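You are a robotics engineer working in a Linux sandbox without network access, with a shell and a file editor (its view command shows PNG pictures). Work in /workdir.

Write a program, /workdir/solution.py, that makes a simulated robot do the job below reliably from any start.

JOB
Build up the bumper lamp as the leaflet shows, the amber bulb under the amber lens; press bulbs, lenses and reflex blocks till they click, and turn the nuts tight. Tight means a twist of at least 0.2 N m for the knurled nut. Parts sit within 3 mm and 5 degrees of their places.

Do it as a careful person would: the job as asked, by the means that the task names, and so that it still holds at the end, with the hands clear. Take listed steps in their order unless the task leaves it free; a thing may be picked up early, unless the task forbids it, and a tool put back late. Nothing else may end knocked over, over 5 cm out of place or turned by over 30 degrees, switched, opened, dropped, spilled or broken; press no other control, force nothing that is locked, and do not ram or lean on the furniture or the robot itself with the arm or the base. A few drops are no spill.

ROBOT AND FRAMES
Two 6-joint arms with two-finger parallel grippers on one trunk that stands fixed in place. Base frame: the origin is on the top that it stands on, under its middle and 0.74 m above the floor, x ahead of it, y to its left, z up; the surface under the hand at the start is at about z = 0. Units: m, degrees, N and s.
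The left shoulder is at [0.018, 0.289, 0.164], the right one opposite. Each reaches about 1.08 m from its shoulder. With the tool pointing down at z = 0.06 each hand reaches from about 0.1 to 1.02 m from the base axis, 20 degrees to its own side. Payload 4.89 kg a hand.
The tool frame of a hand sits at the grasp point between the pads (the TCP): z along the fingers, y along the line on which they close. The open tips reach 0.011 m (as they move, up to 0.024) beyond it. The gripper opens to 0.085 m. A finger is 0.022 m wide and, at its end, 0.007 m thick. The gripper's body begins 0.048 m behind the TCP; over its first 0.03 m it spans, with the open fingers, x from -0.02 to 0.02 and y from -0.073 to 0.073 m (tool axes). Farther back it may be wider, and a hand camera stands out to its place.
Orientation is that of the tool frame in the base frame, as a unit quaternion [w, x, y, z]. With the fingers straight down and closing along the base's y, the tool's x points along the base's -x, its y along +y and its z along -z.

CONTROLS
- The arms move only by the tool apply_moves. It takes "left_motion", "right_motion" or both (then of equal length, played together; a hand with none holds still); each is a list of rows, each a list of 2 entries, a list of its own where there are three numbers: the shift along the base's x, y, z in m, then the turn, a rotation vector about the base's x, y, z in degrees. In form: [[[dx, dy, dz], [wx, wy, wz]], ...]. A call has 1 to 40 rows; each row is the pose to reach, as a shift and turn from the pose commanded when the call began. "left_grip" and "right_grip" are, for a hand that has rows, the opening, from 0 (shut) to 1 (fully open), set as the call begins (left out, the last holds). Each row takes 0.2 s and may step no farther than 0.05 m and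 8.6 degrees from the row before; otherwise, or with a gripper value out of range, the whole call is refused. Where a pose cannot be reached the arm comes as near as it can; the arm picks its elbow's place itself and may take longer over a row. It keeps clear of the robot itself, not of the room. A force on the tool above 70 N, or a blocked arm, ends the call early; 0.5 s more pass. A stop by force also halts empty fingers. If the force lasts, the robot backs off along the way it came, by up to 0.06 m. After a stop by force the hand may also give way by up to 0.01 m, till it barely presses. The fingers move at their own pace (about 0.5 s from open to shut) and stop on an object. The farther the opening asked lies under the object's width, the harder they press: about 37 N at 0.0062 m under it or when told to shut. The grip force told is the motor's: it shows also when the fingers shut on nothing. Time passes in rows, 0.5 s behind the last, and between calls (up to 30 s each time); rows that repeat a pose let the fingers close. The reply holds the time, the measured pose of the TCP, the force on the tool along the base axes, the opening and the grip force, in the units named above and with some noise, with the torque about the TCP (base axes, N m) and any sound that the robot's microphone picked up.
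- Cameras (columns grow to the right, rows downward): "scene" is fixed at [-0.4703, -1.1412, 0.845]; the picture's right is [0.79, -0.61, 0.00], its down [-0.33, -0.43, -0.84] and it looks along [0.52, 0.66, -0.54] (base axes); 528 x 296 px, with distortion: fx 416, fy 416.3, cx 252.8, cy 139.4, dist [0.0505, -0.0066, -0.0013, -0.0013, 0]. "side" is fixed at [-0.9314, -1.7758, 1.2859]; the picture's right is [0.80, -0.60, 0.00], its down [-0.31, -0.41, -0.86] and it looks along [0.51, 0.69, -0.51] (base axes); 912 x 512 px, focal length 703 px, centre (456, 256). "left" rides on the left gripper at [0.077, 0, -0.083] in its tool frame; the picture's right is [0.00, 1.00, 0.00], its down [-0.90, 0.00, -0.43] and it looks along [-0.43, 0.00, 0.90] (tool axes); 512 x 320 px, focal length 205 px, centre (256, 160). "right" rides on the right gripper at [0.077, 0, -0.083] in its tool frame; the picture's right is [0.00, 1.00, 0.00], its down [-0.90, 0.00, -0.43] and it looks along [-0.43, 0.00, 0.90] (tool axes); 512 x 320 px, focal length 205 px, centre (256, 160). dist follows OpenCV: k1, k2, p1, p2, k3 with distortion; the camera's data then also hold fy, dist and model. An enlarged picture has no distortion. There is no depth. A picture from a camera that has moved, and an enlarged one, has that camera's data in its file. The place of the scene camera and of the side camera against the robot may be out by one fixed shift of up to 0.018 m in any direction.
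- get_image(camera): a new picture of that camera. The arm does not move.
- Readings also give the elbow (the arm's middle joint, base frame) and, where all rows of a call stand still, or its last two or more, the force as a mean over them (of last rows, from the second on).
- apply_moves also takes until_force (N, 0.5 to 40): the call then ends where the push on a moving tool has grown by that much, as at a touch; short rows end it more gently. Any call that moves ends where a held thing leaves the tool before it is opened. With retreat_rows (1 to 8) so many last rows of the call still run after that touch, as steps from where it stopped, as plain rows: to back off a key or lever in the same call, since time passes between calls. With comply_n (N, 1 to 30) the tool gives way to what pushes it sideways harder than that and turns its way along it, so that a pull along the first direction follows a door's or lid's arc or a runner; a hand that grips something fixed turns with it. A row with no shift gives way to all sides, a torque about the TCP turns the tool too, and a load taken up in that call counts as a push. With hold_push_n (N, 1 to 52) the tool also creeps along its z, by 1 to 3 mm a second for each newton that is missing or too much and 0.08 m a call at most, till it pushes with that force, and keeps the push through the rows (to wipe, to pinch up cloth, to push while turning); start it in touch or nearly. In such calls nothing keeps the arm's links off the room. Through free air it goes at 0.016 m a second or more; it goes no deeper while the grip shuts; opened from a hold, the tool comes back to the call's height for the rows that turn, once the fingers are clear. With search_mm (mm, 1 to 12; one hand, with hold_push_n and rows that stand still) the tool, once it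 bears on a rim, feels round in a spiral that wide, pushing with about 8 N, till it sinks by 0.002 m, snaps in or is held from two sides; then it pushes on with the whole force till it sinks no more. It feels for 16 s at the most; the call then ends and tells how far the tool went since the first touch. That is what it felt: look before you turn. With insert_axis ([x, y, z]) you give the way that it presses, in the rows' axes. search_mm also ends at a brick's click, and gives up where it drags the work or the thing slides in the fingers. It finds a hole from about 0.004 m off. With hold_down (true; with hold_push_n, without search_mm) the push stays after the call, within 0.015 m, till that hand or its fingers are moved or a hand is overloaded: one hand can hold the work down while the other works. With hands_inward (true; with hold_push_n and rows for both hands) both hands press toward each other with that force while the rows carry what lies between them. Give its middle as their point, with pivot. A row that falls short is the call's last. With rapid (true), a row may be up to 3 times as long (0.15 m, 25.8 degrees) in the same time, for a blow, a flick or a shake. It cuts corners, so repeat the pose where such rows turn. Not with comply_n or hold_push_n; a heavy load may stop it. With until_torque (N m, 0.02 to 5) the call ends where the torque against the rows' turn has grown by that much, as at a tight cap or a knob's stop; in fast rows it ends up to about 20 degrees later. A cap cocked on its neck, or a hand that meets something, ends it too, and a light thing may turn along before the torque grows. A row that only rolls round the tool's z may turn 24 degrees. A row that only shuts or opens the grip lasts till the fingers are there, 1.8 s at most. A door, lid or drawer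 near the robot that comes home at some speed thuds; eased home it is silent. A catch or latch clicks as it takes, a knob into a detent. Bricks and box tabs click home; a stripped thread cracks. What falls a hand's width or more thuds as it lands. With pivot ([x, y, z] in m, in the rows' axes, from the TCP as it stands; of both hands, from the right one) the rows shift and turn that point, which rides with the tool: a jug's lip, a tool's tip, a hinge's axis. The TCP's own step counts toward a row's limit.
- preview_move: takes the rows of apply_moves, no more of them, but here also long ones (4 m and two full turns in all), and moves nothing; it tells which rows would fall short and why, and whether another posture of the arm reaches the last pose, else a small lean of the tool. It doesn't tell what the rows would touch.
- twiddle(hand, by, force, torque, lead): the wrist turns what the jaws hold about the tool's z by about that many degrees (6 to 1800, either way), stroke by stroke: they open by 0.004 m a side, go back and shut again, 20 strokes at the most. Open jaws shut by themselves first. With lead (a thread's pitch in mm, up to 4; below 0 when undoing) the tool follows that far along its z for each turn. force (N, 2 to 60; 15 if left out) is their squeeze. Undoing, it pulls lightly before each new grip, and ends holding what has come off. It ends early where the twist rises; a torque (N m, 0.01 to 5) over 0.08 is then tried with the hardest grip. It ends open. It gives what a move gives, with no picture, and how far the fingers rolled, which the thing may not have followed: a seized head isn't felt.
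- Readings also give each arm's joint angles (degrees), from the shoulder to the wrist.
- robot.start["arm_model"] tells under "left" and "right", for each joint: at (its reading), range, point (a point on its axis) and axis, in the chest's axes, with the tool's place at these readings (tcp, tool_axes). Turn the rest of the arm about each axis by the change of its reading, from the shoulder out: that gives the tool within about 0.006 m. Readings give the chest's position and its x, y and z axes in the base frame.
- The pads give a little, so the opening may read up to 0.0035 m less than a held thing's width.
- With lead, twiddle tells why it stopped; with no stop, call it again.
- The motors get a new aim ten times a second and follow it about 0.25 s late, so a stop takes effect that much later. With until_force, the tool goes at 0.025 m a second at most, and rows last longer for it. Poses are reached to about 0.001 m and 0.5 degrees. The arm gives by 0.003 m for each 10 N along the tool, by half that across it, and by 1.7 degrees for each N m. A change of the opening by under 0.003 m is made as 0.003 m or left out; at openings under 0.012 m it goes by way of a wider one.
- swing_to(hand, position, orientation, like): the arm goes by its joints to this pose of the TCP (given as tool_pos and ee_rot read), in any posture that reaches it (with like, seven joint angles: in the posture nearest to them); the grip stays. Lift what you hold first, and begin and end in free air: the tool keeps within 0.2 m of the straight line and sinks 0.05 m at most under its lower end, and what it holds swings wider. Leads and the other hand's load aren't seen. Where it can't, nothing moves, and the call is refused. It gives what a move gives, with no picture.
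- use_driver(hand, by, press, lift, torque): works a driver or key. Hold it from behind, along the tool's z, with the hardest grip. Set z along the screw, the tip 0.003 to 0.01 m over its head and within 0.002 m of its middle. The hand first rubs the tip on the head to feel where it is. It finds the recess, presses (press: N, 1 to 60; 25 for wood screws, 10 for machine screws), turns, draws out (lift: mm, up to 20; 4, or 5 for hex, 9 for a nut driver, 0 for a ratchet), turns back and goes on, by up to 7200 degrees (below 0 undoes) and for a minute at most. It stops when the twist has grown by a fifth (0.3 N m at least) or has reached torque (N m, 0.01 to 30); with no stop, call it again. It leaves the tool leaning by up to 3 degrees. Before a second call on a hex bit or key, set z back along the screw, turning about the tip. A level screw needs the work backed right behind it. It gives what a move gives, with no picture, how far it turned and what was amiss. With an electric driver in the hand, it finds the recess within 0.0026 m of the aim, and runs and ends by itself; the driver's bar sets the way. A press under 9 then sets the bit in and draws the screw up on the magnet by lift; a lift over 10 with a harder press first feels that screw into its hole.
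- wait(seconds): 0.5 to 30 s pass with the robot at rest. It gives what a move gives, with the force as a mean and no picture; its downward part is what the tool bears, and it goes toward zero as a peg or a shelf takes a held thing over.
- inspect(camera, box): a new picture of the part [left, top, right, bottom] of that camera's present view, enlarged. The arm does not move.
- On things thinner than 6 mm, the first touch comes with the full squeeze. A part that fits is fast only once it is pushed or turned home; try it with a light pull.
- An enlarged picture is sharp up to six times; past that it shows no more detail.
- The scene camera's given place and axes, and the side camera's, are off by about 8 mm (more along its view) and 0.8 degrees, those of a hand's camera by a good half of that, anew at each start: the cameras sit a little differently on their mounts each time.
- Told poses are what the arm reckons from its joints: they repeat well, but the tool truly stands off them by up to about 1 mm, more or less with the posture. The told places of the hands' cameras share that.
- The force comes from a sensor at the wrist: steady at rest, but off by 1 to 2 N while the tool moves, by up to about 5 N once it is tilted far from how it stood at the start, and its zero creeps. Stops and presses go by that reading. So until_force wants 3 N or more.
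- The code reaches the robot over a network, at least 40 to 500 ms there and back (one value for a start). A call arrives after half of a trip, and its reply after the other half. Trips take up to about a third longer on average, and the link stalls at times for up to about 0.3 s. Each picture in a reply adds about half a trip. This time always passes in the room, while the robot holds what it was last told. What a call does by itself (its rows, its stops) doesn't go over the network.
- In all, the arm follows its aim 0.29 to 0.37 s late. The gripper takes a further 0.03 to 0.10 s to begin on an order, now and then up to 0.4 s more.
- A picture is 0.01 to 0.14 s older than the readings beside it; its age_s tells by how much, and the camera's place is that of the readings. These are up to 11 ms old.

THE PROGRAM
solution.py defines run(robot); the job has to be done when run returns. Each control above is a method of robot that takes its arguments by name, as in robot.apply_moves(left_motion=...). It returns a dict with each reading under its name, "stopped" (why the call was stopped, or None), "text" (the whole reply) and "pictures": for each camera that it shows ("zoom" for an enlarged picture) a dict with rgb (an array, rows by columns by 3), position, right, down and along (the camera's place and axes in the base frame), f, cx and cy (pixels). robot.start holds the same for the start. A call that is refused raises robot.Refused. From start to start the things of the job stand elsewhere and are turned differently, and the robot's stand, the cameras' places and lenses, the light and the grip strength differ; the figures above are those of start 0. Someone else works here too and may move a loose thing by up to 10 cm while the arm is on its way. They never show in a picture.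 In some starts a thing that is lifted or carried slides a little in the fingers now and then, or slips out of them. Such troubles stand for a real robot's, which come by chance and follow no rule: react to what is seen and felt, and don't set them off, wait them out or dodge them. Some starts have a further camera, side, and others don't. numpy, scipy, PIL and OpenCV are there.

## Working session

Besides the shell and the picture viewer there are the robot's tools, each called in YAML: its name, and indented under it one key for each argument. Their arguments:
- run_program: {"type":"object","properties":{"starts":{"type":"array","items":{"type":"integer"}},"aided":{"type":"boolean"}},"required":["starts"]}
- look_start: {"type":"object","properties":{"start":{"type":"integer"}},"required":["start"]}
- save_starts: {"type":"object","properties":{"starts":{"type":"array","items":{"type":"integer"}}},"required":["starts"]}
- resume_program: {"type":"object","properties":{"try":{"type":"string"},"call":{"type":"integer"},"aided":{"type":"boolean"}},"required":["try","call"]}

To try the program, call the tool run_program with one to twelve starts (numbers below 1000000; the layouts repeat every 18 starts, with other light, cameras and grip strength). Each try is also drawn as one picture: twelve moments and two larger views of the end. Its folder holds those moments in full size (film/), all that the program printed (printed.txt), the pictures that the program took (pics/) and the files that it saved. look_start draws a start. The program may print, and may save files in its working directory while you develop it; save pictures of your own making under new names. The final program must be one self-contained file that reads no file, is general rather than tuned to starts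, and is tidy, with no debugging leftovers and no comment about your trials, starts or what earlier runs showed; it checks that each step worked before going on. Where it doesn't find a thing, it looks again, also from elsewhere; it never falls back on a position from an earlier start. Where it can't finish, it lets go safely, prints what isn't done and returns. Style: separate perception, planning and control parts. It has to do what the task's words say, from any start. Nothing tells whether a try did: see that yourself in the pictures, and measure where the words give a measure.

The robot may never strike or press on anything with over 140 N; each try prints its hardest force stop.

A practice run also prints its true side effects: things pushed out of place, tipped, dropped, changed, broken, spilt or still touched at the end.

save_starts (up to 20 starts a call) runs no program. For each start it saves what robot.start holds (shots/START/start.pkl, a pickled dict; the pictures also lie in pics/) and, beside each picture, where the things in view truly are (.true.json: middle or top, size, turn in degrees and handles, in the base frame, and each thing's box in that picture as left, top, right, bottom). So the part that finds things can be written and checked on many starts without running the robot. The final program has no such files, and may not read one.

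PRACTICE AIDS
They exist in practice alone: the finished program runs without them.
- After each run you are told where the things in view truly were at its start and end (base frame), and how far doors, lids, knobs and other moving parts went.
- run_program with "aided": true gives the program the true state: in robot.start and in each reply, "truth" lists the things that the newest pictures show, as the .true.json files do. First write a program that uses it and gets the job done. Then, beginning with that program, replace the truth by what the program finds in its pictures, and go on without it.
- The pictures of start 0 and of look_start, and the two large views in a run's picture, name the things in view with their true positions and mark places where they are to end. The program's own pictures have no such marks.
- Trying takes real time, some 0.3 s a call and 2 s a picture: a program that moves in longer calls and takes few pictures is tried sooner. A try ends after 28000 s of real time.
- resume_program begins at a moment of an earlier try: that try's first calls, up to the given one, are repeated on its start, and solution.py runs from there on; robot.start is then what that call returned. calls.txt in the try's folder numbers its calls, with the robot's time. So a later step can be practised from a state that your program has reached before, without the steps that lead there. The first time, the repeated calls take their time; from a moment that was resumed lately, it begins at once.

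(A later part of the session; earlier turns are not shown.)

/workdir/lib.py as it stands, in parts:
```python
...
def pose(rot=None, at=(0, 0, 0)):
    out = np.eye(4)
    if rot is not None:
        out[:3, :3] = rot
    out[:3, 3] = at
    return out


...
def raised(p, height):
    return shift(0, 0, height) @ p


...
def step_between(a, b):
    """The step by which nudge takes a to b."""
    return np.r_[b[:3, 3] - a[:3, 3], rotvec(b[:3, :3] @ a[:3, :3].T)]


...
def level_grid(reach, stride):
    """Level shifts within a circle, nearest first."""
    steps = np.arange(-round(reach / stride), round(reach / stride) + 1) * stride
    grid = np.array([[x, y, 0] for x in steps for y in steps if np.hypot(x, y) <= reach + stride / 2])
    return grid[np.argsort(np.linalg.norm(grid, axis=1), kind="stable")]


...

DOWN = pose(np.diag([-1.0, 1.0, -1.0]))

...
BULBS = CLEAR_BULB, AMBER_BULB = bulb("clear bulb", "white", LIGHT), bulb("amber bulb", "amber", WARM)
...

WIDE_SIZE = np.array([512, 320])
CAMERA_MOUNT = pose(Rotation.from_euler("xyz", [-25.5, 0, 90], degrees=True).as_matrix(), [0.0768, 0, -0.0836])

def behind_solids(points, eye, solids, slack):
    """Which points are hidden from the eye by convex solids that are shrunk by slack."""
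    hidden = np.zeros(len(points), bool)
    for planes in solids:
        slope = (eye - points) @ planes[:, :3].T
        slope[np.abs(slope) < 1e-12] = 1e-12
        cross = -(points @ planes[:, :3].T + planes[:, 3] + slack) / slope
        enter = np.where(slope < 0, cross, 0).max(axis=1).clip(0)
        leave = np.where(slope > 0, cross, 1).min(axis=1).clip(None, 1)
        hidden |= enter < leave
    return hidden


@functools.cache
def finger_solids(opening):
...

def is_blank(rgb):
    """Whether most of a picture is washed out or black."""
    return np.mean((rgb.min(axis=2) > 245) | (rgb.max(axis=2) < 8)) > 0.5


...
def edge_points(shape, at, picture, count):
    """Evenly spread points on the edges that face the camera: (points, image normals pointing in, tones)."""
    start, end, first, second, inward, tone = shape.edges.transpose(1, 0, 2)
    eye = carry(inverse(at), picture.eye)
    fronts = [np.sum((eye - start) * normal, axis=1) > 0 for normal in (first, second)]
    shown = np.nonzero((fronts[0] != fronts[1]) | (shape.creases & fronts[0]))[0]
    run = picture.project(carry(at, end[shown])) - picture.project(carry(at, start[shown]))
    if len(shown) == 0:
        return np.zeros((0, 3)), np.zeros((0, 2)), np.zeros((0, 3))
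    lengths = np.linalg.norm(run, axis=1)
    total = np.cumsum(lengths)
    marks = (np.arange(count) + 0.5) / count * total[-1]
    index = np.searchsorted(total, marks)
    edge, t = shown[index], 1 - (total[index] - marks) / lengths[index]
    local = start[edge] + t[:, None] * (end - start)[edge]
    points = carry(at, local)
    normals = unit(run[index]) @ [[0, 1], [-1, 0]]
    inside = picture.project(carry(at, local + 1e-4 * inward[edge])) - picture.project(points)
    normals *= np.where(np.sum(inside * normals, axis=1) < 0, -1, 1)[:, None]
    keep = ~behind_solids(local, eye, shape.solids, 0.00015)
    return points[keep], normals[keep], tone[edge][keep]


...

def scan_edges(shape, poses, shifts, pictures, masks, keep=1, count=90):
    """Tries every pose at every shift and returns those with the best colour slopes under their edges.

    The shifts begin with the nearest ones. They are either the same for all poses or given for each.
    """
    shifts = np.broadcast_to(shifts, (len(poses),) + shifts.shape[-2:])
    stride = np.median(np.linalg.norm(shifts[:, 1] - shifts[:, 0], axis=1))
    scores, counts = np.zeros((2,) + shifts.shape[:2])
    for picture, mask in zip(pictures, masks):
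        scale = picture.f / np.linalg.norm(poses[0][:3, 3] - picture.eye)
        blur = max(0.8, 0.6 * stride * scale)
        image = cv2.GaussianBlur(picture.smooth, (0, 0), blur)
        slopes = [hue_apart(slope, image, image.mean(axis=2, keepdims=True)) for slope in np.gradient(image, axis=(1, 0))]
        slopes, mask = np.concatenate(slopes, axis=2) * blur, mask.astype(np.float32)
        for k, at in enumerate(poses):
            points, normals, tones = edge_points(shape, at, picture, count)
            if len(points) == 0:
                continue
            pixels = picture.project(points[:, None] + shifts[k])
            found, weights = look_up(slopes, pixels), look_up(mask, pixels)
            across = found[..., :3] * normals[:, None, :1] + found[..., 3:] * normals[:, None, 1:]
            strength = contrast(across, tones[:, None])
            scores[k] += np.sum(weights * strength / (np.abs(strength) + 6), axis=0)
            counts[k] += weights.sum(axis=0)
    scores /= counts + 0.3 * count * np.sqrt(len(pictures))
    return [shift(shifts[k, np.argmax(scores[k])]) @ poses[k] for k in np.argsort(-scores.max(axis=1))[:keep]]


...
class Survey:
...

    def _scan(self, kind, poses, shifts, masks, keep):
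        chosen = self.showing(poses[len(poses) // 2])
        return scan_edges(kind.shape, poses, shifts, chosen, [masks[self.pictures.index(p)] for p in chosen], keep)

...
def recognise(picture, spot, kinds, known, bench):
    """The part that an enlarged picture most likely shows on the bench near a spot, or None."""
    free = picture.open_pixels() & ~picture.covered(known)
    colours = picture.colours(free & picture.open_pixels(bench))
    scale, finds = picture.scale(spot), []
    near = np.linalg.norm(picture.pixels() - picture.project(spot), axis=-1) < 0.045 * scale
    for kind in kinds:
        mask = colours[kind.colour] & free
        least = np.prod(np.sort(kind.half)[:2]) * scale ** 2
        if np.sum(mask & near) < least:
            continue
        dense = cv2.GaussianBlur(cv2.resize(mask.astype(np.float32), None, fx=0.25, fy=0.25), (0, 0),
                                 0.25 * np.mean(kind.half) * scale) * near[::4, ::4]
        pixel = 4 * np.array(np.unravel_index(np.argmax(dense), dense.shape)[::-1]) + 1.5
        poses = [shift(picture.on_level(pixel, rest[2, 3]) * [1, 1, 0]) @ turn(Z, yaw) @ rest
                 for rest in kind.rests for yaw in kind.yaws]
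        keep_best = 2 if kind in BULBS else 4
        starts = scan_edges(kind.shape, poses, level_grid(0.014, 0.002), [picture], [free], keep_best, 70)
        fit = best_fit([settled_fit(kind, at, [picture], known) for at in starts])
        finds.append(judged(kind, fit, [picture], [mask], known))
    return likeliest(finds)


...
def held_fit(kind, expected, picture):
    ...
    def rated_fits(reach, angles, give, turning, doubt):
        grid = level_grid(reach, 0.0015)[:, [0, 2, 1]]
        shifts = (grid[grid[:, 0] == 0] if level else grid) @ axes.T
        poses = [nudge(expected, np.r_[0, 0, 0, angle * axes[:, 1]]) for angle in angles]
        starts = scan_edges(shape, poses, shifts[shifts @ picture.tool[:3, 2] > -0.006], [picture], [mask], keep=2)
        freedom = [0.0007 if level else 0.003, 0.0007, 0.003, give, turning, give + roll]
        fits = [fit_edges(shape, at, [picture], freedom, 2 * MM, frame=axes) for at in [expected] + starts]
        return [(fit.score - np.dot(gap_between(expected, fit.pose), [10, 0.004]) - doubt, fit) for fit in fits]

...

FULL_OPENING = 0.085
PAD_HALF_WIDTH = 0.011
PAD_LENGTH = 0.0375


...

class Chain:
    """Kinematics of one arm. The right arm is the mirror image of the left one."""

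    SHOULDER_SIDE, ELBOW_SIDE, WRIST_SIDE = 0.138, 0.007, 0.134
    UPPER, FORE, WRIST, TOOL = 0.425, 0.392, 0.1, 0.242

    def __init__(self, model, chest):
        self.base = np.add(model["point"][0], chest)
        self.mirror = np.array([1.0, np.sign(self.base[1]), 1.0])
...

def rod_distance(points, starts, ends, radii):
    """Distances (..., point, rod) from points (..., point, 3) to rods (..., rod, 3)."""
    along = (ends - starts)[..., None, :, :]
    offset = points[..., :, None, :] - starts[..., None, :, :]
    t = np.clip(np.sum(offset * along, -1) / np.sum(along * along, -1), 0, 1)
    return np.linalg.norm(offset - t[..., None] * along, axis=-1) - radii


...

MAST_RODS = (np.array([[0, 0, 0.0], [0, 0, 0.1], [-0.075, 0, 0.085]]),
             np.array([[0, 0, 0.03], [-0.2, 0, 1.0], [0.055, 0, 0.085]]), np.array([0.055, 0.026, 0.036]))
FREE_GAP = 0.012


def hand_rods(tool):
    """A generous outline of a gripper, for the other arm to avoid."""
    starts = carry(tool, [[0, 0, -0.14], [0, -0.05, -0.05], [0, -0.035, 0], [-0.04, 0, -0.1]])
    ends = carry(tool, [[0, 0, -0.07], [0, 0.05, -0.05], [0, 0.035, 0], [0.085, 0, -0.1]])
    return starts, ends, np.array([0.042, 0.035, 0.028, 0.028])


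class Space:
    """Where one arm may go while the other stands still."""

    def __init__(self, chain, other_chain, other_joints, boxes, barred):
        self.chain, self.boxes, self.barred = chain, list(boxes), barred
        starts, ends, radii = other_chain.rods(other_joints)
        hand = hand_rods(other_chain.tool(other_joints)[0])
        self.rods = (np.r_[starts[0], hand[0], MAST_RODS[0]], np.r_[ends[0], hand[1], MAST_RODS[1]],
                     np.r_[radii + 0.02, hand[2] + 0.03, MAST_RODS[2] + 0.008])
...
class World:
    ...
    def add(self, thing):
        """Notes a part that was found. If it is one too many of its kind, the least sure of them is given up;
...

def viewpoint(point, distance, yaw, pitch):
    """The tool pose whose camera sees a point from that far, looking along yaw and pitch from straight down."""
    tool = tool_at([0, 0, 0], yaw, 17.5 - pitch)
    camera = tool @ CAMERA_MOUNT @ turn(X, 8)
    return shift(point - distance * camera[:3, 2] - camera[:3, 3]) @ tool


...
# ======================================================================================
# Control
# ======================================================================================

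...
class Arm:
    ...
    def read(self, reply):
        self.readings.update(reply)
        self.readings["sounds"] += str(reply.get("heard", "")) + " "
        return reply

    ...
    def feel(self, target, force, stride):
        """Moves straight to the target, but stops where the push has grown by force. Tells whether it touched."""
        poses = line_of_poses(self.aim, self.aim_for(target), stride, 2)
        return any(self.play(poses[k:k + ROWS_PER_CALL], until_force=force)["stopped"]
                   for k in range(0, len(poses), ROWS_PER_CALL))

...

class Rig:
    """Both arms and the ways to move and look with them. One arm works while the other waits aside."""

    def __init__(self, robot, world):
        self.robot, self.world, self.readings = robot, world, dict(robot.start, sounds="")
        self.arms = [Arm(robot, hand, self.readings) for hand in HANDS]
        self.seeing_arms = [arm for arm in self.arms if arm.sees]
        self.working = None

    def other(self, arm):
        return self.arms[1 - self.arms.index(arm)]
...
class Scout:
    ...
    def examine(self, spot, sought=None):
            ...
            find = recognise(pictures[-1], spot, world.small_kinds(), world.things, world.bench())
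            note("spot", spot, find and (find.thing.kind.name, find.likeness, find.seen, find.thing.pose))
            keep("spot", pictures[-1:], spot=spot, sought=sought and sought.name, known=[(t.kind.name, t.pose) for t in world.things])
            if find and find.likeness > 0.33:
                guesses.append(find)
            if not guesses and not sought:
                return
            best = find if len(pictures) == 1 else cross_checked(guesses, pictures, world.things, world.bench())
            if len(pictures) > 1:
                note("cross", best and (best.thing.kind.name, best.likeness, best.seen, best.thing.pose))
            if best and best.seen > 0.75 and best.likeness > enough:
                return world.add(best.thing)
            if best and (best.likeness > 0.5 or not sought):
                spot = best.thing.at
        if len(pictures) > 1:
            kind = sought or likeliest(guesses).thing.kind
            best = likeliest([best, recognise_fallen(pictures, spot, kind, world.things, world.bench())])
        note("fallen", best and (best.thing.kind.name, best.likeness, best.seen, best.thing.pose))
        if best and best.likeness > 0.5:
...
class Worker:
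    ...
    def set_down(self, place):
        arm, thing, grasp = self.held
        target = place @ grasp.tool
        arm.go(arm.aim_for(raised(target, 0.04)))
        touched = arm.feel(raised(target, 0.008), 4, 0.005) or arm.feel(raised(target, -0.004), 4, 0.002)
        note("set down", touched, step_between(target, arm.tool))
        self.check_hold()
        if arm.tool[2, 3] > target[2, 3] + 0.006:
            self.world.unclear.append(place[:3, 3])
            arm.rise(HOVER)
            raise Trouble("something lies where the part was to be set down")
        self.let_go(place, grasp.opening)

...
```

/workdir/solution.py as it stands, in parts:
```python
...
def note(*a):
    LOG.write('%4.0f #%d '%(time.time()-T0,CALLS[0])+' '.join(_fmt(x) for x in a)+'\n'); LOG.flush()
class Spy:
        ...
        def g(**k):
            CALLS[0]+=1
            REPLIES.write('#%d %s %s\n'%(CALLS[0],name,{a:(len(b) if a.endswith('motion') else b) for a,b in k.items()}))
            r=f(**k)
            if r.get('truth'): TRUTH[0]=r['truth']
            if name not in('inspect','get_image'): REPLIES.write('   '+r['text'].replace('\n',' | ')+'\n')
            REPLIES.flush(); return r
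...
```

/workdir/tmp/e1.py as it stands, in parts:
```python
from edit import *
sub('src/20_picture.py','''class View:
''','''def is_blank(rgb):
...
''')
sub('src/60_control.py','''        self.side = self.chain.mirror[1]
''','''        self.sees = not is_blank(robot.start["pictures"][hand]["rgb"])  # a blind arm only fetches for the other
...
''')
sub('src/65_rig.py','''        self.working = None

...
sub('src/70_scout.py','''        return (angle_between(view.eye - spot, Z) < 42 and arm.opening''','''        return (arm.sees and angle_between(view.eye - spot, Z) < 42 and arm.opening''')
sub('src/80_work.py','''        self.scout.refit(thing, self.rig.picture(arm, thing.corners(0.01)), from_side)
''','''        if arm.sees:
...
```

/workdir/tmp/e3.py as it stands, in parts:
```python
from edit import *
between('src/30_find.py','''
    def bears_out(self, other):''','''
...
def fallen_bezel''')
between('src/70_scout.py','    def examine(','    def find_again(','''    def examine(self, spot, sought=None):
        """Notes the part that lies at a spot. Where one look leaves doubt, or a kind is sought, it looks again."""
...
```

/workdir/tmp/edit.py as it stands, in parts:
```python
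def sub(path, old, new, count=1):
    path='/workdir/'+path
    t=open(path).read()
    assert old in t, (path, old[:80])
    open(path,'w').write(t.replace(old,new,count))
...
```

```bash
cd /workdir && cat > tmp/e4.py <<'E'
from edit import *
import re
def cut(path,start,end):
    t=open('/workdir/'+path).read(); a=t.index(start); b=t.index(end,a) if end else len(t)
    open('/workdir/'+path,'w').write(t[:a]+t[b:]); return t[a:b]
def header(title): return '# '+'='*86+'\n# '+title+'\n# '+'='*86+'\n\n'
def prepend(path,text):
    t=open('/workdir/'+path).read().lstrip('\n'); open('/workdir/'+path,'w').write('\n\n'+text+t)

# geometry helpers go to the geometry part
dist=cut('src/45_space.py','def rod_distance(','MAST_RODS')
solids=cut('src/20_picture.py','def behind_solids(','@functools.cache')
sub('src/00_head.py','DOWN = pose(np.diag',dist+solids+'DOWN = pose(np.diag')

# the gripper's model goes to the models
grip=cut('src/40_kin.py','FULL_OPENING = 0.085','class Chain:')
fingers=cut('src/20_picture.py','@functools.cache','def is_blank')
rods=cut('src/45_space.py','def hand_rods(','class Space:')
mast=cut('src/45_space.py','MAST_RODS','FREE_GAP')
mount=cut('src/20_picture.py','WIDE_SIZE =','def is_blank')
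open('/workdir/src/15_hand.py','w').write('\n\n'+header('Models of the hand, its camera and the mast between the arms')
    +grip.replace('PAD_LENGTH = 0.0375\n',mount.strip('\n')+'\n'+mast)+fingers+rods.rstrip('\n')+'\n')
sub('src/20_picture.py','=\n\ndef is_blank','=\n\ndef is_blank')
prepend('src/50_world.py',header('Planning: what is known of the work station'))
sub('src/60_control.py','# Control\n','# Control: moving the arms\n')
prepend('src/70_scout.py',header('Control: looking about'))
prepend('src/80_work.py',header('Control: taking, carrying and fastening parts'))
vp=cut('src/50_world.py','\n\ndef viewpoint(',None)
sub('src/65_rig.py','\n\nclass Rig:',vp+'\n\nclass Rig:')

sub('src/25_edges.py','''    keep = ~behind_solids(local, eye, shape.solids, 0.00015)
    return points[keep], normals[keep], tone[edge][keep]''','''    visible = ~behind_solids(local, eye, shape.solids, 0.00015)
    return points[visible], normals[visible], tone[edge][visible]''')
sub('src/25_edges.py','masks, keep=1, count=90)','masks, best=1, count=90)')
sub('src/25_edges.py','[:keep]]','[:best]]')
sub('src/30_find.py','shifts, masks, keep):','shifts, masks, best):')
sub('src/30_find.py','for p in chosen], keep)','for p in chosen], best)')
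sub('src/30_find.py','[picture], [mask], keep=2)','[picture], [mask], best=2)')
sub('src/30_find.py','''        keep_best = 2 if kind in BULBS else 4
        starts = scan_edges(kind.shape, poses, level_grid(0.014, 0.002), [picture], [free], keep_best, 70)''','''        best = 2 if kind in BULBS else 4
        starts = scan_edges(kind.shape, poses, level_grid(0.014, 0.002), [picture], [free], best, 70)''')
sub('src/80_work.py','''        touched = arm.feel(raised(target, 0.008), 4, 0.005) or arm.feel(raised(target, -0.004), 4, 0.002)
        note("set down", touched, step_between(target, arm.tool))''','''        if not arm.feel(raised(target, 0.008), 4, 0.005):
            arm.feel(raised(target, -0.004), 4, 0.002)
        note("set down", step_between(target, arm.tool))''')
sub('src/70_scout.py','''            if len(pictures) > 1:
                note("cross", best and (best.thing.kind.name, best.likeness, best.seen, best.thing.pose))
''','''            note("cross", len(pictures), best and (best.thing.kind.name, best.likeness, best.seen, best.thing.pose))
''')
open('/workdir/build.py','w').write('''import sys,glob,re
# usage: build.py lib | final | [extra files...]   (extra files are appended; they may redefine run)
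txt=''.join(open(f).read() for f in sorted(glob.glob('/workdir/src/*.py')))
open('/workdir/lib.py','w').write(txt)
clean=''.join(l for l in txt.splitlines(True) if not re.match(r'\\s*(note|keep)\\(',l))
compile(clean,'final.py','exec'); open('/workdir/tmp/final.py','w').write(clean)
if sys.argv[1:]==['lib']: sys.exit()
if sys.argv[1:]==['final']: txt=clean
else:
    for f in sys.argv[1:]: txt+='\\n\\n'+open(f).read()
compile(txt,'solution.py','exec'); open('/workdir/solution.py','w').write(txt)
''')
E
cd tmp && python3 e4.py && cd .. && python3 build.py lib && cat > tmp/lint.py <<'E'
import ast,re,builtins,sys
t=open('/workdir/tmp/final.py').read(); tree=ast.parse(t)
for i,l in enumerate(t.splitlines(),1):
    if len(l)>120: print('long',i,len(l),l.strip()[:150])
    if l!=l.rstrip(): print('trailing',i)
if '\n\n\n\n' in t: print('blank runs',[t[:m.start()].count('\n') for m in re.finditer('\n\n\n\n',t)])
words=re.findall(r'[A-Za-z_]\w*',t)
from collections import Counter
C=Counter(words)
names=set()
for n in ast.walk(tree):
    if isinstance(n,(ast.FunctionDef,ast.ClassDef)): names.add(n.name)
    if isinstance(n,ast.Name) and isinstance(n.ctx,ast.Store): names.add(n.id)
    if isinstance(n,ast.Attribute) and isinstance(n.ctx,ast.Store): names.add(n.attr)
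    if isinstance(n,ast.alias): names.add(n.asname or n.name)
print('used once:',[n for n in names if C[n]<2])
for f in ast.walk(tree):
    if isinstance(f,ast.FunctionDef):
        st={n.id for n in ast.walk(f) if isinstance(n,ast.Name) and isinstance(n.ctx,ast.Store)}|{a.arg for a in f.args.args}
        ld={n.id for n in ast.walk(f) if isinstance(n,ast.Name) and isinstance(n.ctx,ast.Load)}
        if st-ld-{'_','self'}: print('unused in',f.name,st-ld-{'_','self'})
defined=names|set(dir(builtins))|{a.arg for n in ast.walk(tree) if isinstance(n,ast.arguments) for a in n.args+n.kwonlyargs+[x for x in(n.vararg,n.kwarg) if x]}|{n.name for n in ast.walk(tree) if isinstance(n,ast.ExceptHandler)}
print('undefined:',{n.id for n in ast.walk(tree) if isinstance(n,ast.Name)}-defined)
for f in ast.walk(tree):
    if isinstance(f,ast.Attribute) and isinstance(f.ctx,ast.Store) and not any(isinstance(g,ast.Attribute) and g.attr==f.attr and isinstance(g.ctx,ast.Load) for g in ast.walk(tree)): print('attr never read',f.attr)
print(len(t.splitlines()),'lines')
E
python3 tmp/lint.py; cat src/15_hand.py | head -40; python3 -c "import lib"
```

```text
Traceback (most recent call last):
  File "/workdir/tmp/e4.py", line 11, in <module>
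    dist=cut('src/45_space.py','def rod_distance(','MAST_RODS')
  File "/workdir/tmp/e4.py", line 4, in cut
    t=open('/workdir/'+path).read(); a=t.index(start); b=t.index(end,a) if end else len(t)
                                       ~~~~~~~^^^^^^^
ValueError: substring not found
python3.13: can't open file '/workdir/tmp/tmp/lint.py': [Errno 2] No such file or directory
cat: src/15_hand.py: No such file or directory
```

```bash
cd /workdir && wc -l src/*.py && cat build.py && cat tmp/edit.py && grep -n "def rod_distance\|def box_distance\|^MAST_RODS\|^FREE_GAP\|def hand_rods\|def behind_solids" src/*.py
```

```text
   162 src/00_head.py
   256 src/10_shape.py
   166 src/20_picture.py
   153 src/25_edges.py
   383 src/30_find.py
   127 src/40_kin.py
   129 src/45_space.py
    70 src/50_world.py
   265 src/55_grasp.py
   160 src/60_control.py
    90 src/65_rig.py
   277 src/70_scout.py
   261 src/80_work.py
    76 src/90_job.py
  2575 total
import sys,glob
# usage: build.py [extra files...]   (extra files are appended; they may redefine run)
src=sorted(glob.glob('/workdir/src/*.py'))
txt=''.join(open(f).read() for f in src)
open('/workdir/lib.py','w').write(txt)
if len(sys.argv)>1 and sys.argv[1]=='lib': sys.exit()
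for f in sys.argv[1:]: txt+='\n\n'+open(f).read()
open('/workdir/solution.py','w').write(txt)
compile(txt,'solution.py','exec')
def sub(path, old, new, count=1):
    path='/workdir/'+path
    t=open(path).read()
    assert old in t, (path, old[:80])
    open(path,'w').write(t.replace(old,new,count))
def between(path, start, end, new):
    path='/workdir/'+path
    t=open(path).read(); a=t.index(start); b=t.index(end,a) if end else len(t)
    open(path,'w').write(t[:a]+new+t[b:])
src/20_picture.py:11:def behind_solids(points, eye, solids, slack):
src/40_kin.py:116:def rod_distance(points, starts, ends, radii):
src/40_kin.py:124:def box_distance(points, box):
src/45_space.py:3:MAST_RODS = (np.array([[0, 0, 0.0], [0, 0, 0.1], [-0.075, 0, 0.085]]),
src/45_space.py:5:FREE_GAP = 0.012
src/45_space.py:8:def hand_rods(tool):
```

```bash
cd /workdir && cat tmp/e4.py
```

```text
from edit import *
import re
def cut(path,start,end):
    t=open('/workdir/'+path).read(); a=t.index(start); b=t.index(end,a) if end else len(t)
    open('/workdir/'+path,'w').write(t[:a]+t[b:]); return t[a:b]
def header(title): return '# '+'='*86+'\n# '+title+'\n# '+'='*86+'\n\n'
def prepend(path,text):
    t=open('/workdir/'+path).read().lstrip('\n'); open('/workdir/'+path,'w').write('\n\n'+text+t)

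# geometry helpers go to the geometry part
dist=cut('src/45_space.py','def rod_distance(','MAST_RODS')
solids=cut('src/20_picture.py','def behind_solids(','@functools.cache')
sub('src/00_head.py','DOWN = pose(np.diag',dist+solids+'DOWN = pose(np.diag')

# the gripper's model goes to the models
grip=cut('src/40_kin.py','FULL_OPENING = 0.085','class Chain:')
fingers=cut('src/20_picture.py','@functools.cache','def is_blank')
rods=cut('src/45_space.py','def hand_rods(','class Space:')
mast=cut('src/45_space.py','MAST_RODS','FREE_GAP')
mount=cut('src/20_picture.py','WIDE_SIZE =','def is_blank')
open('/workdir/src/15_hand.py','w').write('\n\n'+header('Models of the hand, its camera and the mast between the arms')
    +grip.replace('PAD_LENGTH = 0.0375\n',mount.strip('\n')+'\n'+mast)+fingers+rods.rstrip('\n')+'\n')
sub('src/20_picture.py','=\n\ndef is_blank','=\n\ndef is_blank')
prepend('src/50_world.py',header('Planning: what is known of the work station'))
sub('src/60_control.py','# Control\n','# Control: moving the arms\n')
prepend('src/70_scout.py',header('Control: looking about'))
prepend('src/80_work.py',header('Control: taking, carrying and fastening parts'))
vp=cut('src/50_world.py','\n\ndef viewpoint(',None)
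sub('src/65_rig.py','\n\nclass Rig:',vp+'\n\nclass Rig:')

sub('src/25_edges.py','''    keep = ~behind_solids(local, eye, shape.solids, 0.00015)
    return points[keep], normals[keep], tone[edge][keep]''','''    visible = ~behind_solids(local, eye, shape.solids, 0.00015)
    return points[visible], normals[visible], tone[edge][visible]''')
sub('src/25_edges.py','masks, keep=1, count=90)','masks, best=1, count=90)')
sub('src/25_edges.py','[:keep]]','[:best]]')
sub('src/30_find.py','shifts, masks, keep):','shifts, masks, best):')
sub('src/30_find.py','for p in chosen], keep)','for p in chosen], best)')
sub('src/30_find.py','[picture], [mask], keep=2)','[picture], [mask], best=2)')
sub('src/30_find.py','''        keep_best = 2 if kind in BULBS else 4
        starts = scan_edges(kind.shape, poses, level_grid(0.014, 0.002), [picture], [free], keep_best, 70)''','''        best = 2 if kind in BULBS else 4
        starts = scan_edges(kind.shape, poses, level_grid(0.014, 0.002), [picture], [free], best, 70)''')
sub('src/80_work.py','''        touched = arm.feel(raised(target, 0.008), 4, 0.005) or arm.feel(raised(target, -0.004), 4, 0.002)
        note("set down", touched, step_between(target, arm.tool))''','''        if not arm.feel(raised(target, 0.008), 4, 0.005):
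            arm.feel(raised(target, -0.004), 4, 0.002)
        note("set down", step_between(target, arm.tool))''')
sub('src/70_scout.py','''            if len(pictures) > 1:
                note("cross", best and (best.thing.kind.name, best.likeness, best.seen, best.thing.pose))
''','''            note("cross", len(pictures), best and (best.thing.kind.name, best.likeness, best.seen, best.thing.pose))
''')
open('/workdir/build.py','w').write('''import sys,glob,re
# usage: build.py lib | final | [extra files...]   (extra files are appended; they may redefine run)
txt=''.join(open(f).read() for f in sorted(glob.glob('/workdir/src/*.py')))
open('/workdir/lib.py','w').write(txt)
clean=''.join(l for l in txt.splitlines(True) if not re.match(r'\\s*(note|keep)\\(',l))
compile(clean,'final.py','exec'); open('/workdir/tmp/final.py','w').write(clean)
if sys.argv[1:]==['lib']: sys.exit()
if sys.argv[1:]==['final']: txt=clean
else:
    for f in sys.argv[1:]: txt+='\\n\\n'+open(f).read()
compile(txt,'solution.py','exec'); open('/workdir/solution.py','w').write(txt)
''')
```

```bash
cd /workdir && cat src/00_head.py src/10_shape.py
```

```text
"""Builds up the rear bumper lamp: reflectors, bulbs, lenses, reflex blocks, bezel and nuts.

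The file has five parts: geometry, part models, perception, planning and control; the job
itself comes last. Lengths are in metres, angles in degrees, poses are 4 x 4 matrices.
"""
import copy
import dataclasses
import functools
import itertools
from dataclasses import dataclass, field

import cv2
import numpy as np
from scipy import ndimage
from scipy.optimize import least_squares
from scipy.spatial import ConvexHull
from scipy.spatial.transform import Rotation

MM = 0.001
HANDS = ("left", "right")
X, Y, Z = np.eye(3)


class Trouble(Exception):
    """A step did not work out; the text says what was seen or felt."""


class NoWay(Trouble):
    """A move was given up before it began."""


class Stuck(Trouble):
    """A part would not go into its seat from the grasp in which it is held."""


class Lost(Trouble):
    """A part has to be looked for."""

    def __init__(self, thing, text):
        super().__init__(f"the {thing.kind.name} {text}")
        self.thing = thing


# ======================================================================================
# Geometry
# ======================================================================================

def pose(rot=None, at=(0, 0, 0)):
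    out = np.eye(4)
    if rot is not None:
        out[:3, :3] = rot
    out[:3, 3] = at
    return out


def shift(*vector):
    return pose(at=np.ravel(vector))


def turn(axis, degrees):
    return pose(Rotation.from_rotvec(np.asarray(axis, float) * degrees, degrees=True).as_matrix())


def raised(p, height):
    return shift(0, 0, height) @ p


def inverse(p):
    return pose(p[:3, :3].T, -p[:3, :3].T @ p[:3, 3])


def carry(p, points):
    """Points given in the frame p, expressed in its parent frame."""
    return np.asarray(points) @ p[:3, :3].T + p[:3, 3]


def unit(v):
    return v / np.maximum(np.linalg.norm(v, axis=-1, keepdims=True), 1e-12)


def rotvec(rot):
    return Rotation.from_matrix(rot).as_rotvec(degrees=True)


def from_step(step):
    """The pose of a step: three shifts, then a rotation vector."""
    return pose(Rotation.from_rotvec(step[3:], degrees=True).as_matrix(), step[:3])


def to_step(p):
    return np.r_[p[:3, 3], rotvec(p[:3, :3])]


def nudge(p, step):
    """The pose p shifted along, and turned on the spot about, its parent's axes."""
    return pose(from_step(step)[:3, :3] @ p[:3, :3], p[:3, 3] + step[:3])


def step_between(a, b):
    """The step by which nudge takes a to b."""
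    return np.r_[b[:3, 3] - a[:3, 3], rotvec(b[:3, :3] @ a[:3, :3].T)]


def gap_between(a, b):
    """How far apart two poses are: (metres, degrees)."""
    step = step_between(a, b)
    return np.linalg.norm(step[:3]), np.linalg.norm(step[3:])


def line_of_poses(a, b, stride, swing):
    """Evenly spaced poses from a (left out) to b."""
    far, angle = gap_between(a, b)
    count = max(1, int(np.ceil(max(far / stride, angle / swing))))
    step = step_between(a, b)
    return [nudge(a, step * k / count) for k in range(1, count + 1)]


def angle_between(u, v):
    return np.degrees(np.arccos(np.clip(unit(u) @ unit(v), -1, 1)))


def corners(half, centre=(0, 0, 0)):
    return np.array(list(itertools.product((-1, 1), repeat=3))) * np.asarray(half) + centre


def ring(radius, z, count=32):
    a = np.arange(count) * 2 * np.pi / count
    return np.c_[radius * np.cos(a), radius * np.sin(a), np.full(count, z)]


def rectangle(half_x, half_y, z, centre=(0, 0)):
    return np.array([[centre[0] + i * half_x, centre[1] + j * half_y, z]
                     for i, j in ((1, 1), (-1, 1), (-1, -1), (1, -1))], float)


def rounded(half_x, half_y, radius, z):
    arc = ring(radius, z, 16) @ turn(Z, 11.25)[:3, :3].T
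    radius *= np.cos(np.radians(11.25))
    return arc + np.sign(arc) * [half_x - radius, half_y - radius, 0]


def level_grid(reach, stride):
    """Level shifts within a circle, nearest first."""
    steps = np.arange(-round(reach / stride), round(reach / stride) + 1) * stride
    grid = np.array([[x, y, 0] for x in steps for y in steps if np.hypot(x, y) <= reach + stride / 2])
    return grid[np.argsort(np.linalg.norm(grid, axis=1), kind="stable")]


def ball_grid(reach, stride):
    """Shifts within a ball, nearest first."""
    level = level_grid(reach, stride)
    grid = np.concatenate([level + z * Z for z in np.unique(level[:, 0])])
    far = np.linalg.norm(grid, axis=1)
    return grid[np.argsort(far, kind="stable")][:np.sum(far <= reach + stride / 4)]


DOWN = pose(np.diag([-1.0, 1.0, -1.0]))


def tool_at(at, yaw=0.0, lean=0.0):
    """A tool pose: fingers down, the wrist leaning away from the camera's side by lean."""
    return shift(at) @ turn(Z, yaw) @ turn(Y, lean) @ DOWN


# ======================================================================================
# Models of the things (sizes in this part are in millimetres)
# ======================================================================================

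ANY, LIGHT, DARK = np.zeros(3), np.full(3, 1 / 3), np.full(3, -1 / 3)
REDDISH, YELLOWISH, BLUISH = np.array([1, -0.5, -0.5]), np.array([0.3, 0.7, -1]), np.array([-1, 0.2, 0.8])
WARM, BRASSY = np.array([0.9, 0.2, -0.3]), np.array([0, 1.5, -1.5])


class Shape:
    """The edges by which a thing is seen. An edge's tone tells how its inner side differs in colour."""

    def __init__(self, middle=0.0):
        self.origin = middle * Z
        self.edges = np.zeros((0, 6, 3))  # start, end, the two faces' normals, inward, tone
        self.creases = np.zeros(0, bool)
        self.solids = []

    def _add(self, start, end, first, second, inward, tone, creases):
        columns = (start - self.origin) * MM, (end - self.origin) * MM, first, second, inward, tone
        self.edges = np.r_[self.edges, np.stack(np.broadcast_arrays(*columns), axis=1)]
        self.creases = np.r_[self.creases, np.full(len(start), creases)]
        return self

    def solid(self, points):
        """A convex piece that hides what lies behind it."""
        self.solids.append(np.unique(ConvexHull((points - self.origin) * MM).equations.round(7), axis=0))
        return self

    def outline(self, points, tone):
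        """The outline of a convex piece, from whichever side it is seen."""
        hull = ConvexHull(points)
        face, corner = np.nonzero(hull.neighbors > np.arange(len(hull.simplices))[:, None])
        first, second = hull.equations[face, :3], hull.equations[hull.neighbors[face, corner], :3]
        bent = np.sum(first * second, axis=1) < 0.99999
        start, end = (points[hull.simplices[face, (corner + k) % 3]][bent] for k in (1, 2))
        return self._add(start, end, first[bent], second[bent], -unit(first + second)[bent], tone, False)

    def body(self, points, tone):
        return self.outline(points, tone).solid(points)

    def window(self, points, facing, tone):
        """The rim of an opening that one looks through."""
        following = np.roll(points, -1, axis=0)
        walls = unit(np.cross(Z, following - points))
        return self._add(points, following, facing, walls, -unit(facing + walls), tone, False)

    def lines(self, start, end, facing):
        return self._add(start, end, facing, facing, unit(np.cross(facing, end - start)), ANY, True)

    def loop(self, points, facing, tone=ANY):
        """A flat closed line that shows from the side it is facing."""
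        following = np.roll(points, -1, axis=0)
        inward = unit(np.cross(facing, following - points))
        inward *= np.sign(np.sum(inward * (points.mean(axis=0) - points)))
        return self._add(points, following, facing, facing, inward, tone, True)

    def in_any_light(self):
        """The same shape for when its pale parts may be shaded, and so darker than what is behind them."""
        shape = copy.deepcopy(self)
        shape.edges[shape.edges[:, 5].sum(axis=1) > 0.5, 5] = ANY
        return shape


def block_of(half_x, half_y, low, high, centre=(0, 0)):
    return np.r_[rectangle(half_x, half_y, low, centre), rectangle(half_x, half_y, high, centre)]


def box_of(points):
    low, high = points.min(axis=0) * MM, points.max(axis=0) * MM
    return shift((low + high) / 2), (high - low) / 2


@dataclass(eq=False)
class Kind:
    """A sort of thing: how it looks, the boxes that it fills and the ways in which it can lie."""
    name: str
    colour: str
    shape: Shape
    boxes: list
    rests: list = field(default_factory=lambda: [np.eye(4)])
    yaws: range = range(0, 180, 10)
    pattern: float = 0.0  # the pitch of the pattern by which its top is told from its bottom

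    @property
    def half(self):
        return np.max([np.abs(carry(at, corners(half))).max(axis=0) for at, half in self.boxes], axis=0)


@dataclass(eq=False)
class Thing:
    kind: Kind
    pose: np.ndarray
    fitted: bool = False
    top_known: bool = False
    likeness: float = 1.0  # how well the pictures in which it was found bear out its model

    @property
    def at(self):
        return self.pose[:3, 3]

    @property
    def in_doubt(self):
        """Whether it is still open which end is the top."""
        return bool(self.kind.pattern) and not self.top_known

    def boxes(self):
        return [(self.pose @ at, half) for at, half in self.kind.boxes]

    def corners(self, margin=0.0):
        return np.concatenate([carry(at, corners(half + margin)) for at, half in self.boxes()])

    def skin(self):
        """Points all along the thing's edges."""
        start, end = self.kind.shape.edges[:, 0], self.kind.shape.edges[:, 1]
        return carry(self.pose, np.linspace(start, end, 6, endpoint=False).reshape(-1, 3))


def boxy_part(name, colour, shape, size, pattern=0.0):
    """A part whose origin is its middle and that can lie on any face; the first rest is upright."""
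    half = np.array(size) * MM / 2
    rests = [shift(half[2] * Z), shift(half[1] * Z) @ turn(X, 90), shift(half[0] * Z) @ turn(Y, 90)]
    return Kind(name, colour, shape, [(np.eye(4), half)], rests, pattern=pattern * MM)


def reflector():
    shape = Shape(10.25).outline(np.r_[block_of(25.8, 17.5, 0, 19.1), rectangle(24.7, 16.4, 20.5)], ANY)
    rings = [rectangle(25.8, 17.5, 0), rectangle(25.8, 17.5, 19.1), rectangle(24.7, 16.4, 20.5),
             rectangle(23.35, 14.9, 20.5), rectangle(11.5, 7.05, 7.4), rectangle(11.5, 7.05, 0)]
    for k in range(4):
        shape.solid(np.concatenate([points[[k - 1, k]] for points in rings]))
    shape.loop(rings[3], Z).lines(rings[3], rings[4], Z).loop(rings[4], Z).loop(rings[5], -Z, DARK)
    kind = boxy_part("reflector", "grey", shape, (51.6, 35, 20.5))
    kind.rests.append(kind.rests[0] @ turn(X, 180))
    return kind


def bulb_shape(tone=None):
    """The black wedge base and the glass; without a tone, the glass only hides what is behind it."""
    profile = ((5.5, 14), (8.9, 18), (9.95, 22), (9.95, 35), (8.1, 39.1), (5.3, 41.1), (1, 42))
    glass = np.concatenate([ring(radius, z, 20) for radius, z in profile])
    shape = Shape(21).body(np.r_[rectangle(6.8, 1.8, 0), block_of(8, 3, 1.2, 13.9)], DARK).solid(glass)
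    return shape if tone is None else shape.outline(glass, tone)


def bulb(name, colour, tone):
    rests = [shift(0.01 * Z) @ turn(Y, 90) @ turn(Z, roll) for roll in (0, -45, 45, 90)]
    boxes = [box_of(block_of(10, 10, -7, 21)), box_of(block_of(8, 3, -21, -7))]
    return Kind(name, colour, bulb_shape(tone), boxes, rests, range(0, 360, 12))


def lens(colour, tone):
    points = np.r_[rounded(27.9, 19.3, 2.1, 0.9), rounded(29.7, 21.1, 3.9, 3.5), rounded(29.7, 21.1, 3.9, 50.5),
                   rounded(28, 19.4, 2.4, 52.6), rectangle(24.5, 17, 53.7)]
    return boxy_part(colour + " lens", colour, Shape(26.75).body(points, tone), (60, 43.2, 53.5), 3.9)


def reflex_block():
    points = np.r_[block_of(10.95, 21.45, 0.3, 23.9), rectangle(8.85, 19.35, 26)]
    return boxy_part("reflex block", "red", Shape(13).body(points, REDDISH), (22, 43.2, 26), 3.0)


def nut():
    points = np.r_[ring(12.1, 0), ring(12.9, 0.8), ring(12.9, 14.2), ring(12.1, 15)]
    return Kind("nut", "brass", Shape(7.5).body(points, BRASSY), [box_of(block_of(13, 13, -7.5, 7.5))],
                [shift(0.0075 * Z)], range(1))


def bezel():
    shape = Shape(5.75).outline(np.r_[rounded(167.8, 28.9, 6, 0.2), rounded(167.8, 28.9, 6, 11.3)], DARK)
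    pieces = []
    for side, z in ((-1, 0.2), (1, 11.3)):
        shape.window(rectangle(121.8, 22.55, z), side * Z, DARK)
        shape.loop(ring(4, 11.3, 12) + 150 * side * X, Z, DARK)
        pieces += [block_of(165, 3.15, 0.2, 11.3, (0, 25.75 * side)), block_of(23, 27, 0.2, 11.3, (144.8 * side, 0))]
    for piece in pieces:
        shape.solid(piece)
    boxes = [box_of(piece - shape.origin) for piece in pieces]
    return Kind("bezel", "black", shape, boxes, [shift(0.015 * Z)], range(0, 180, 3))


def mirroring(bezel_shape):
    """The bezel for when its window's long walls mirror the bench, so that their top edges show instead."""
    shape, window = copy.deepcopy(bezel_shape), rectangle(121.8, 22.55, 11.3)
    other = np.any(np.abs(shape.edges[:, 3, 1:2]) < 0.999, axis=1) | (np.abs(shape.edges[:, 0, 1]) > 0.025)
    shape.edges, shape.creases = shape.edges[other], shape.creases[other]
    return shape.lines(window[::2], window[1::2], Z)


BAYS, END_BAYS, STUDS = (-64, 0, 64), (-109, 109), (-150, 150)
FLOOR, RIM, SOCKET_TOP, STUD_TOP, STRIP_PLACE = 24, 30.2, 37.5, 55, (37.5, 11.1)


def housing():
    shape = Shape().body(block_of(168, 28.9, 11.1, RIM), DARK).loop(rectangle(121.7, 23.05, RIM), Z)
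    shape.loop(rectangle(189.7, 50.45, 11.1, (0, 6.5)), Z).solid(block_of(189.7, 50.45, 0, 11, (0, 6.5)))
    pieces = [block_of(190, 51, 0, 11, (0, 6.5)), block_of(168, 29, 0, RIM), block_of(187, 19, 0, 25)]
    for x in BAYS:
        shape.loop(rectangle(11.1, 6.7, SOCKET_TOP, (x, 0)), Z, LIGHT)
        shape.loop(rectangle(8.3, 3.3, SOCKET_TOP - 0.2, (x, 0)), Z, DARK)
        shape.loop(rectangle(26.1, 4.6, STRIP_PLACE[1], (x, STRIP_PLACE[0])), Z, X)
        pieces.append(block_of(11.5, 7, FLOOR, SOCKET_TOP + 0.5, (x, 0)))
    for x in STUDS:
        shape.body(np.r_[ring(2.9, RIM, 12), ring(2.9, STUD_TOP, 12)] + x * X, LIGHT)
        pieces.append(block_of(3, 3, RIM, STUD_TOP, (x, 0)))
    return Kind("housing", "dark", shape, [box_of(piece) for piece in pieces], yaws=range(0, 360, 3))


def leaflet():
    face = np.array([[210, -96.5, 0], [210, 57, 265], [-210, 57, 265], [-210, -96.5, 0]])
    slope = np.degrees(np.arctan2(153.5, 265))
    shape = Shape().loop(face, turn(X, -slope)[:3, :3] @ -Y, WARM).solid(np.r_[face, rectangle(210, 96.5, 0)])
    slab = shift(face.mean(axis=0) * MM) @ turn(X, -slope) @ shift(0.03 * Y), np.array([213, 33, 153]) * MM
    return Kind("leaflet", "white", shape, [slab, box_of(block_of(213, 25, 0, 268, (0, 75)))])


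def prop(name, colour, tone, pieces):
    shape = Shape()
    for piece in pieces:
        shape.body(piece, tone)
    return Kind(name, colour, shape, [box_of(piece) for piece in pieces], yaws=range(0, 180, 5))


REFLECTOR, BLOCK, NUT, BEZEL, HOUSING, LEAFLET = reflector(), reflex_block(), nut(), bezel(), housing(), leaflet()
BULBS = CLEAR_BULB, AMBER_BULB = bulb("clear bulb", "white", LIGHT), bulb("amber bulb", "amber", WARM)
WEDGE, MIRRORING_BEZEL = bulb_shape(), mirroring(BEZEL.shape)
LENSES = {"white": lens("white", LIGHT), "red": lens("red", REDDISH), "amber": lens("amber", YELLOWISH)}
KIT = {REFLECTOR: 3, CLEAR_BULB: 2, AMBER_BULB: 1, **dict.fromkeys(LENSES.values(), 1), BLOCK: 2, BEZEL: 1, NUT: 2}
PARTS_BOX = prop("parts box", "brown", YELLOWISH, [block_of(110, 60, 0, 100)])
PROPS = (PARTS_BOX,
         prop("bulb stand", "blue", BLUISH, [block_of(74.5, 24, 0, 4)]
              + [block_of(12.5, 8, 4, 16, (x, 0)) for x in (-50, 0, 50)]),
         prop("bezel rest", "brown", YELLOWISH, [block_of(101, 9, 0, 2)]
              + [block_of(6.5, 37.5, 0, 12, (x, 0)) for x in (-101, 101)]))


@dataclass
class Fitting:
    """How a part goes in. Heights are those of its middle: at home, and from there up."""
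    height: float
    hover: float
    entry: float
    push: float
    slack: float  # so far short of where the hand takes it, the part is in its seat all the same
    clicks: bool = False
    let_go: tuple = (0,)


FITTINGS = {REFLECTOR: Fitting(34.3, 30, 17, 8, 3),
            **dict.fromkeys(BULBS, Fitting(49, 28, 13, 10, 1.6, True, (1.5, 3, 4.5))),
            **dict.fromkeys(LENSES.values(), Fitting(50.75, 64, 10, 10, 4.2, True)),
            BLOCK: Fitting(37, 64, 10, 10, 4.2, True),
            BEZEL: Fitting(36, 58, 28, 10, 3),
            NUT: Fitting(49.3, 30, 18, 5, 3, False, (7,))}
```

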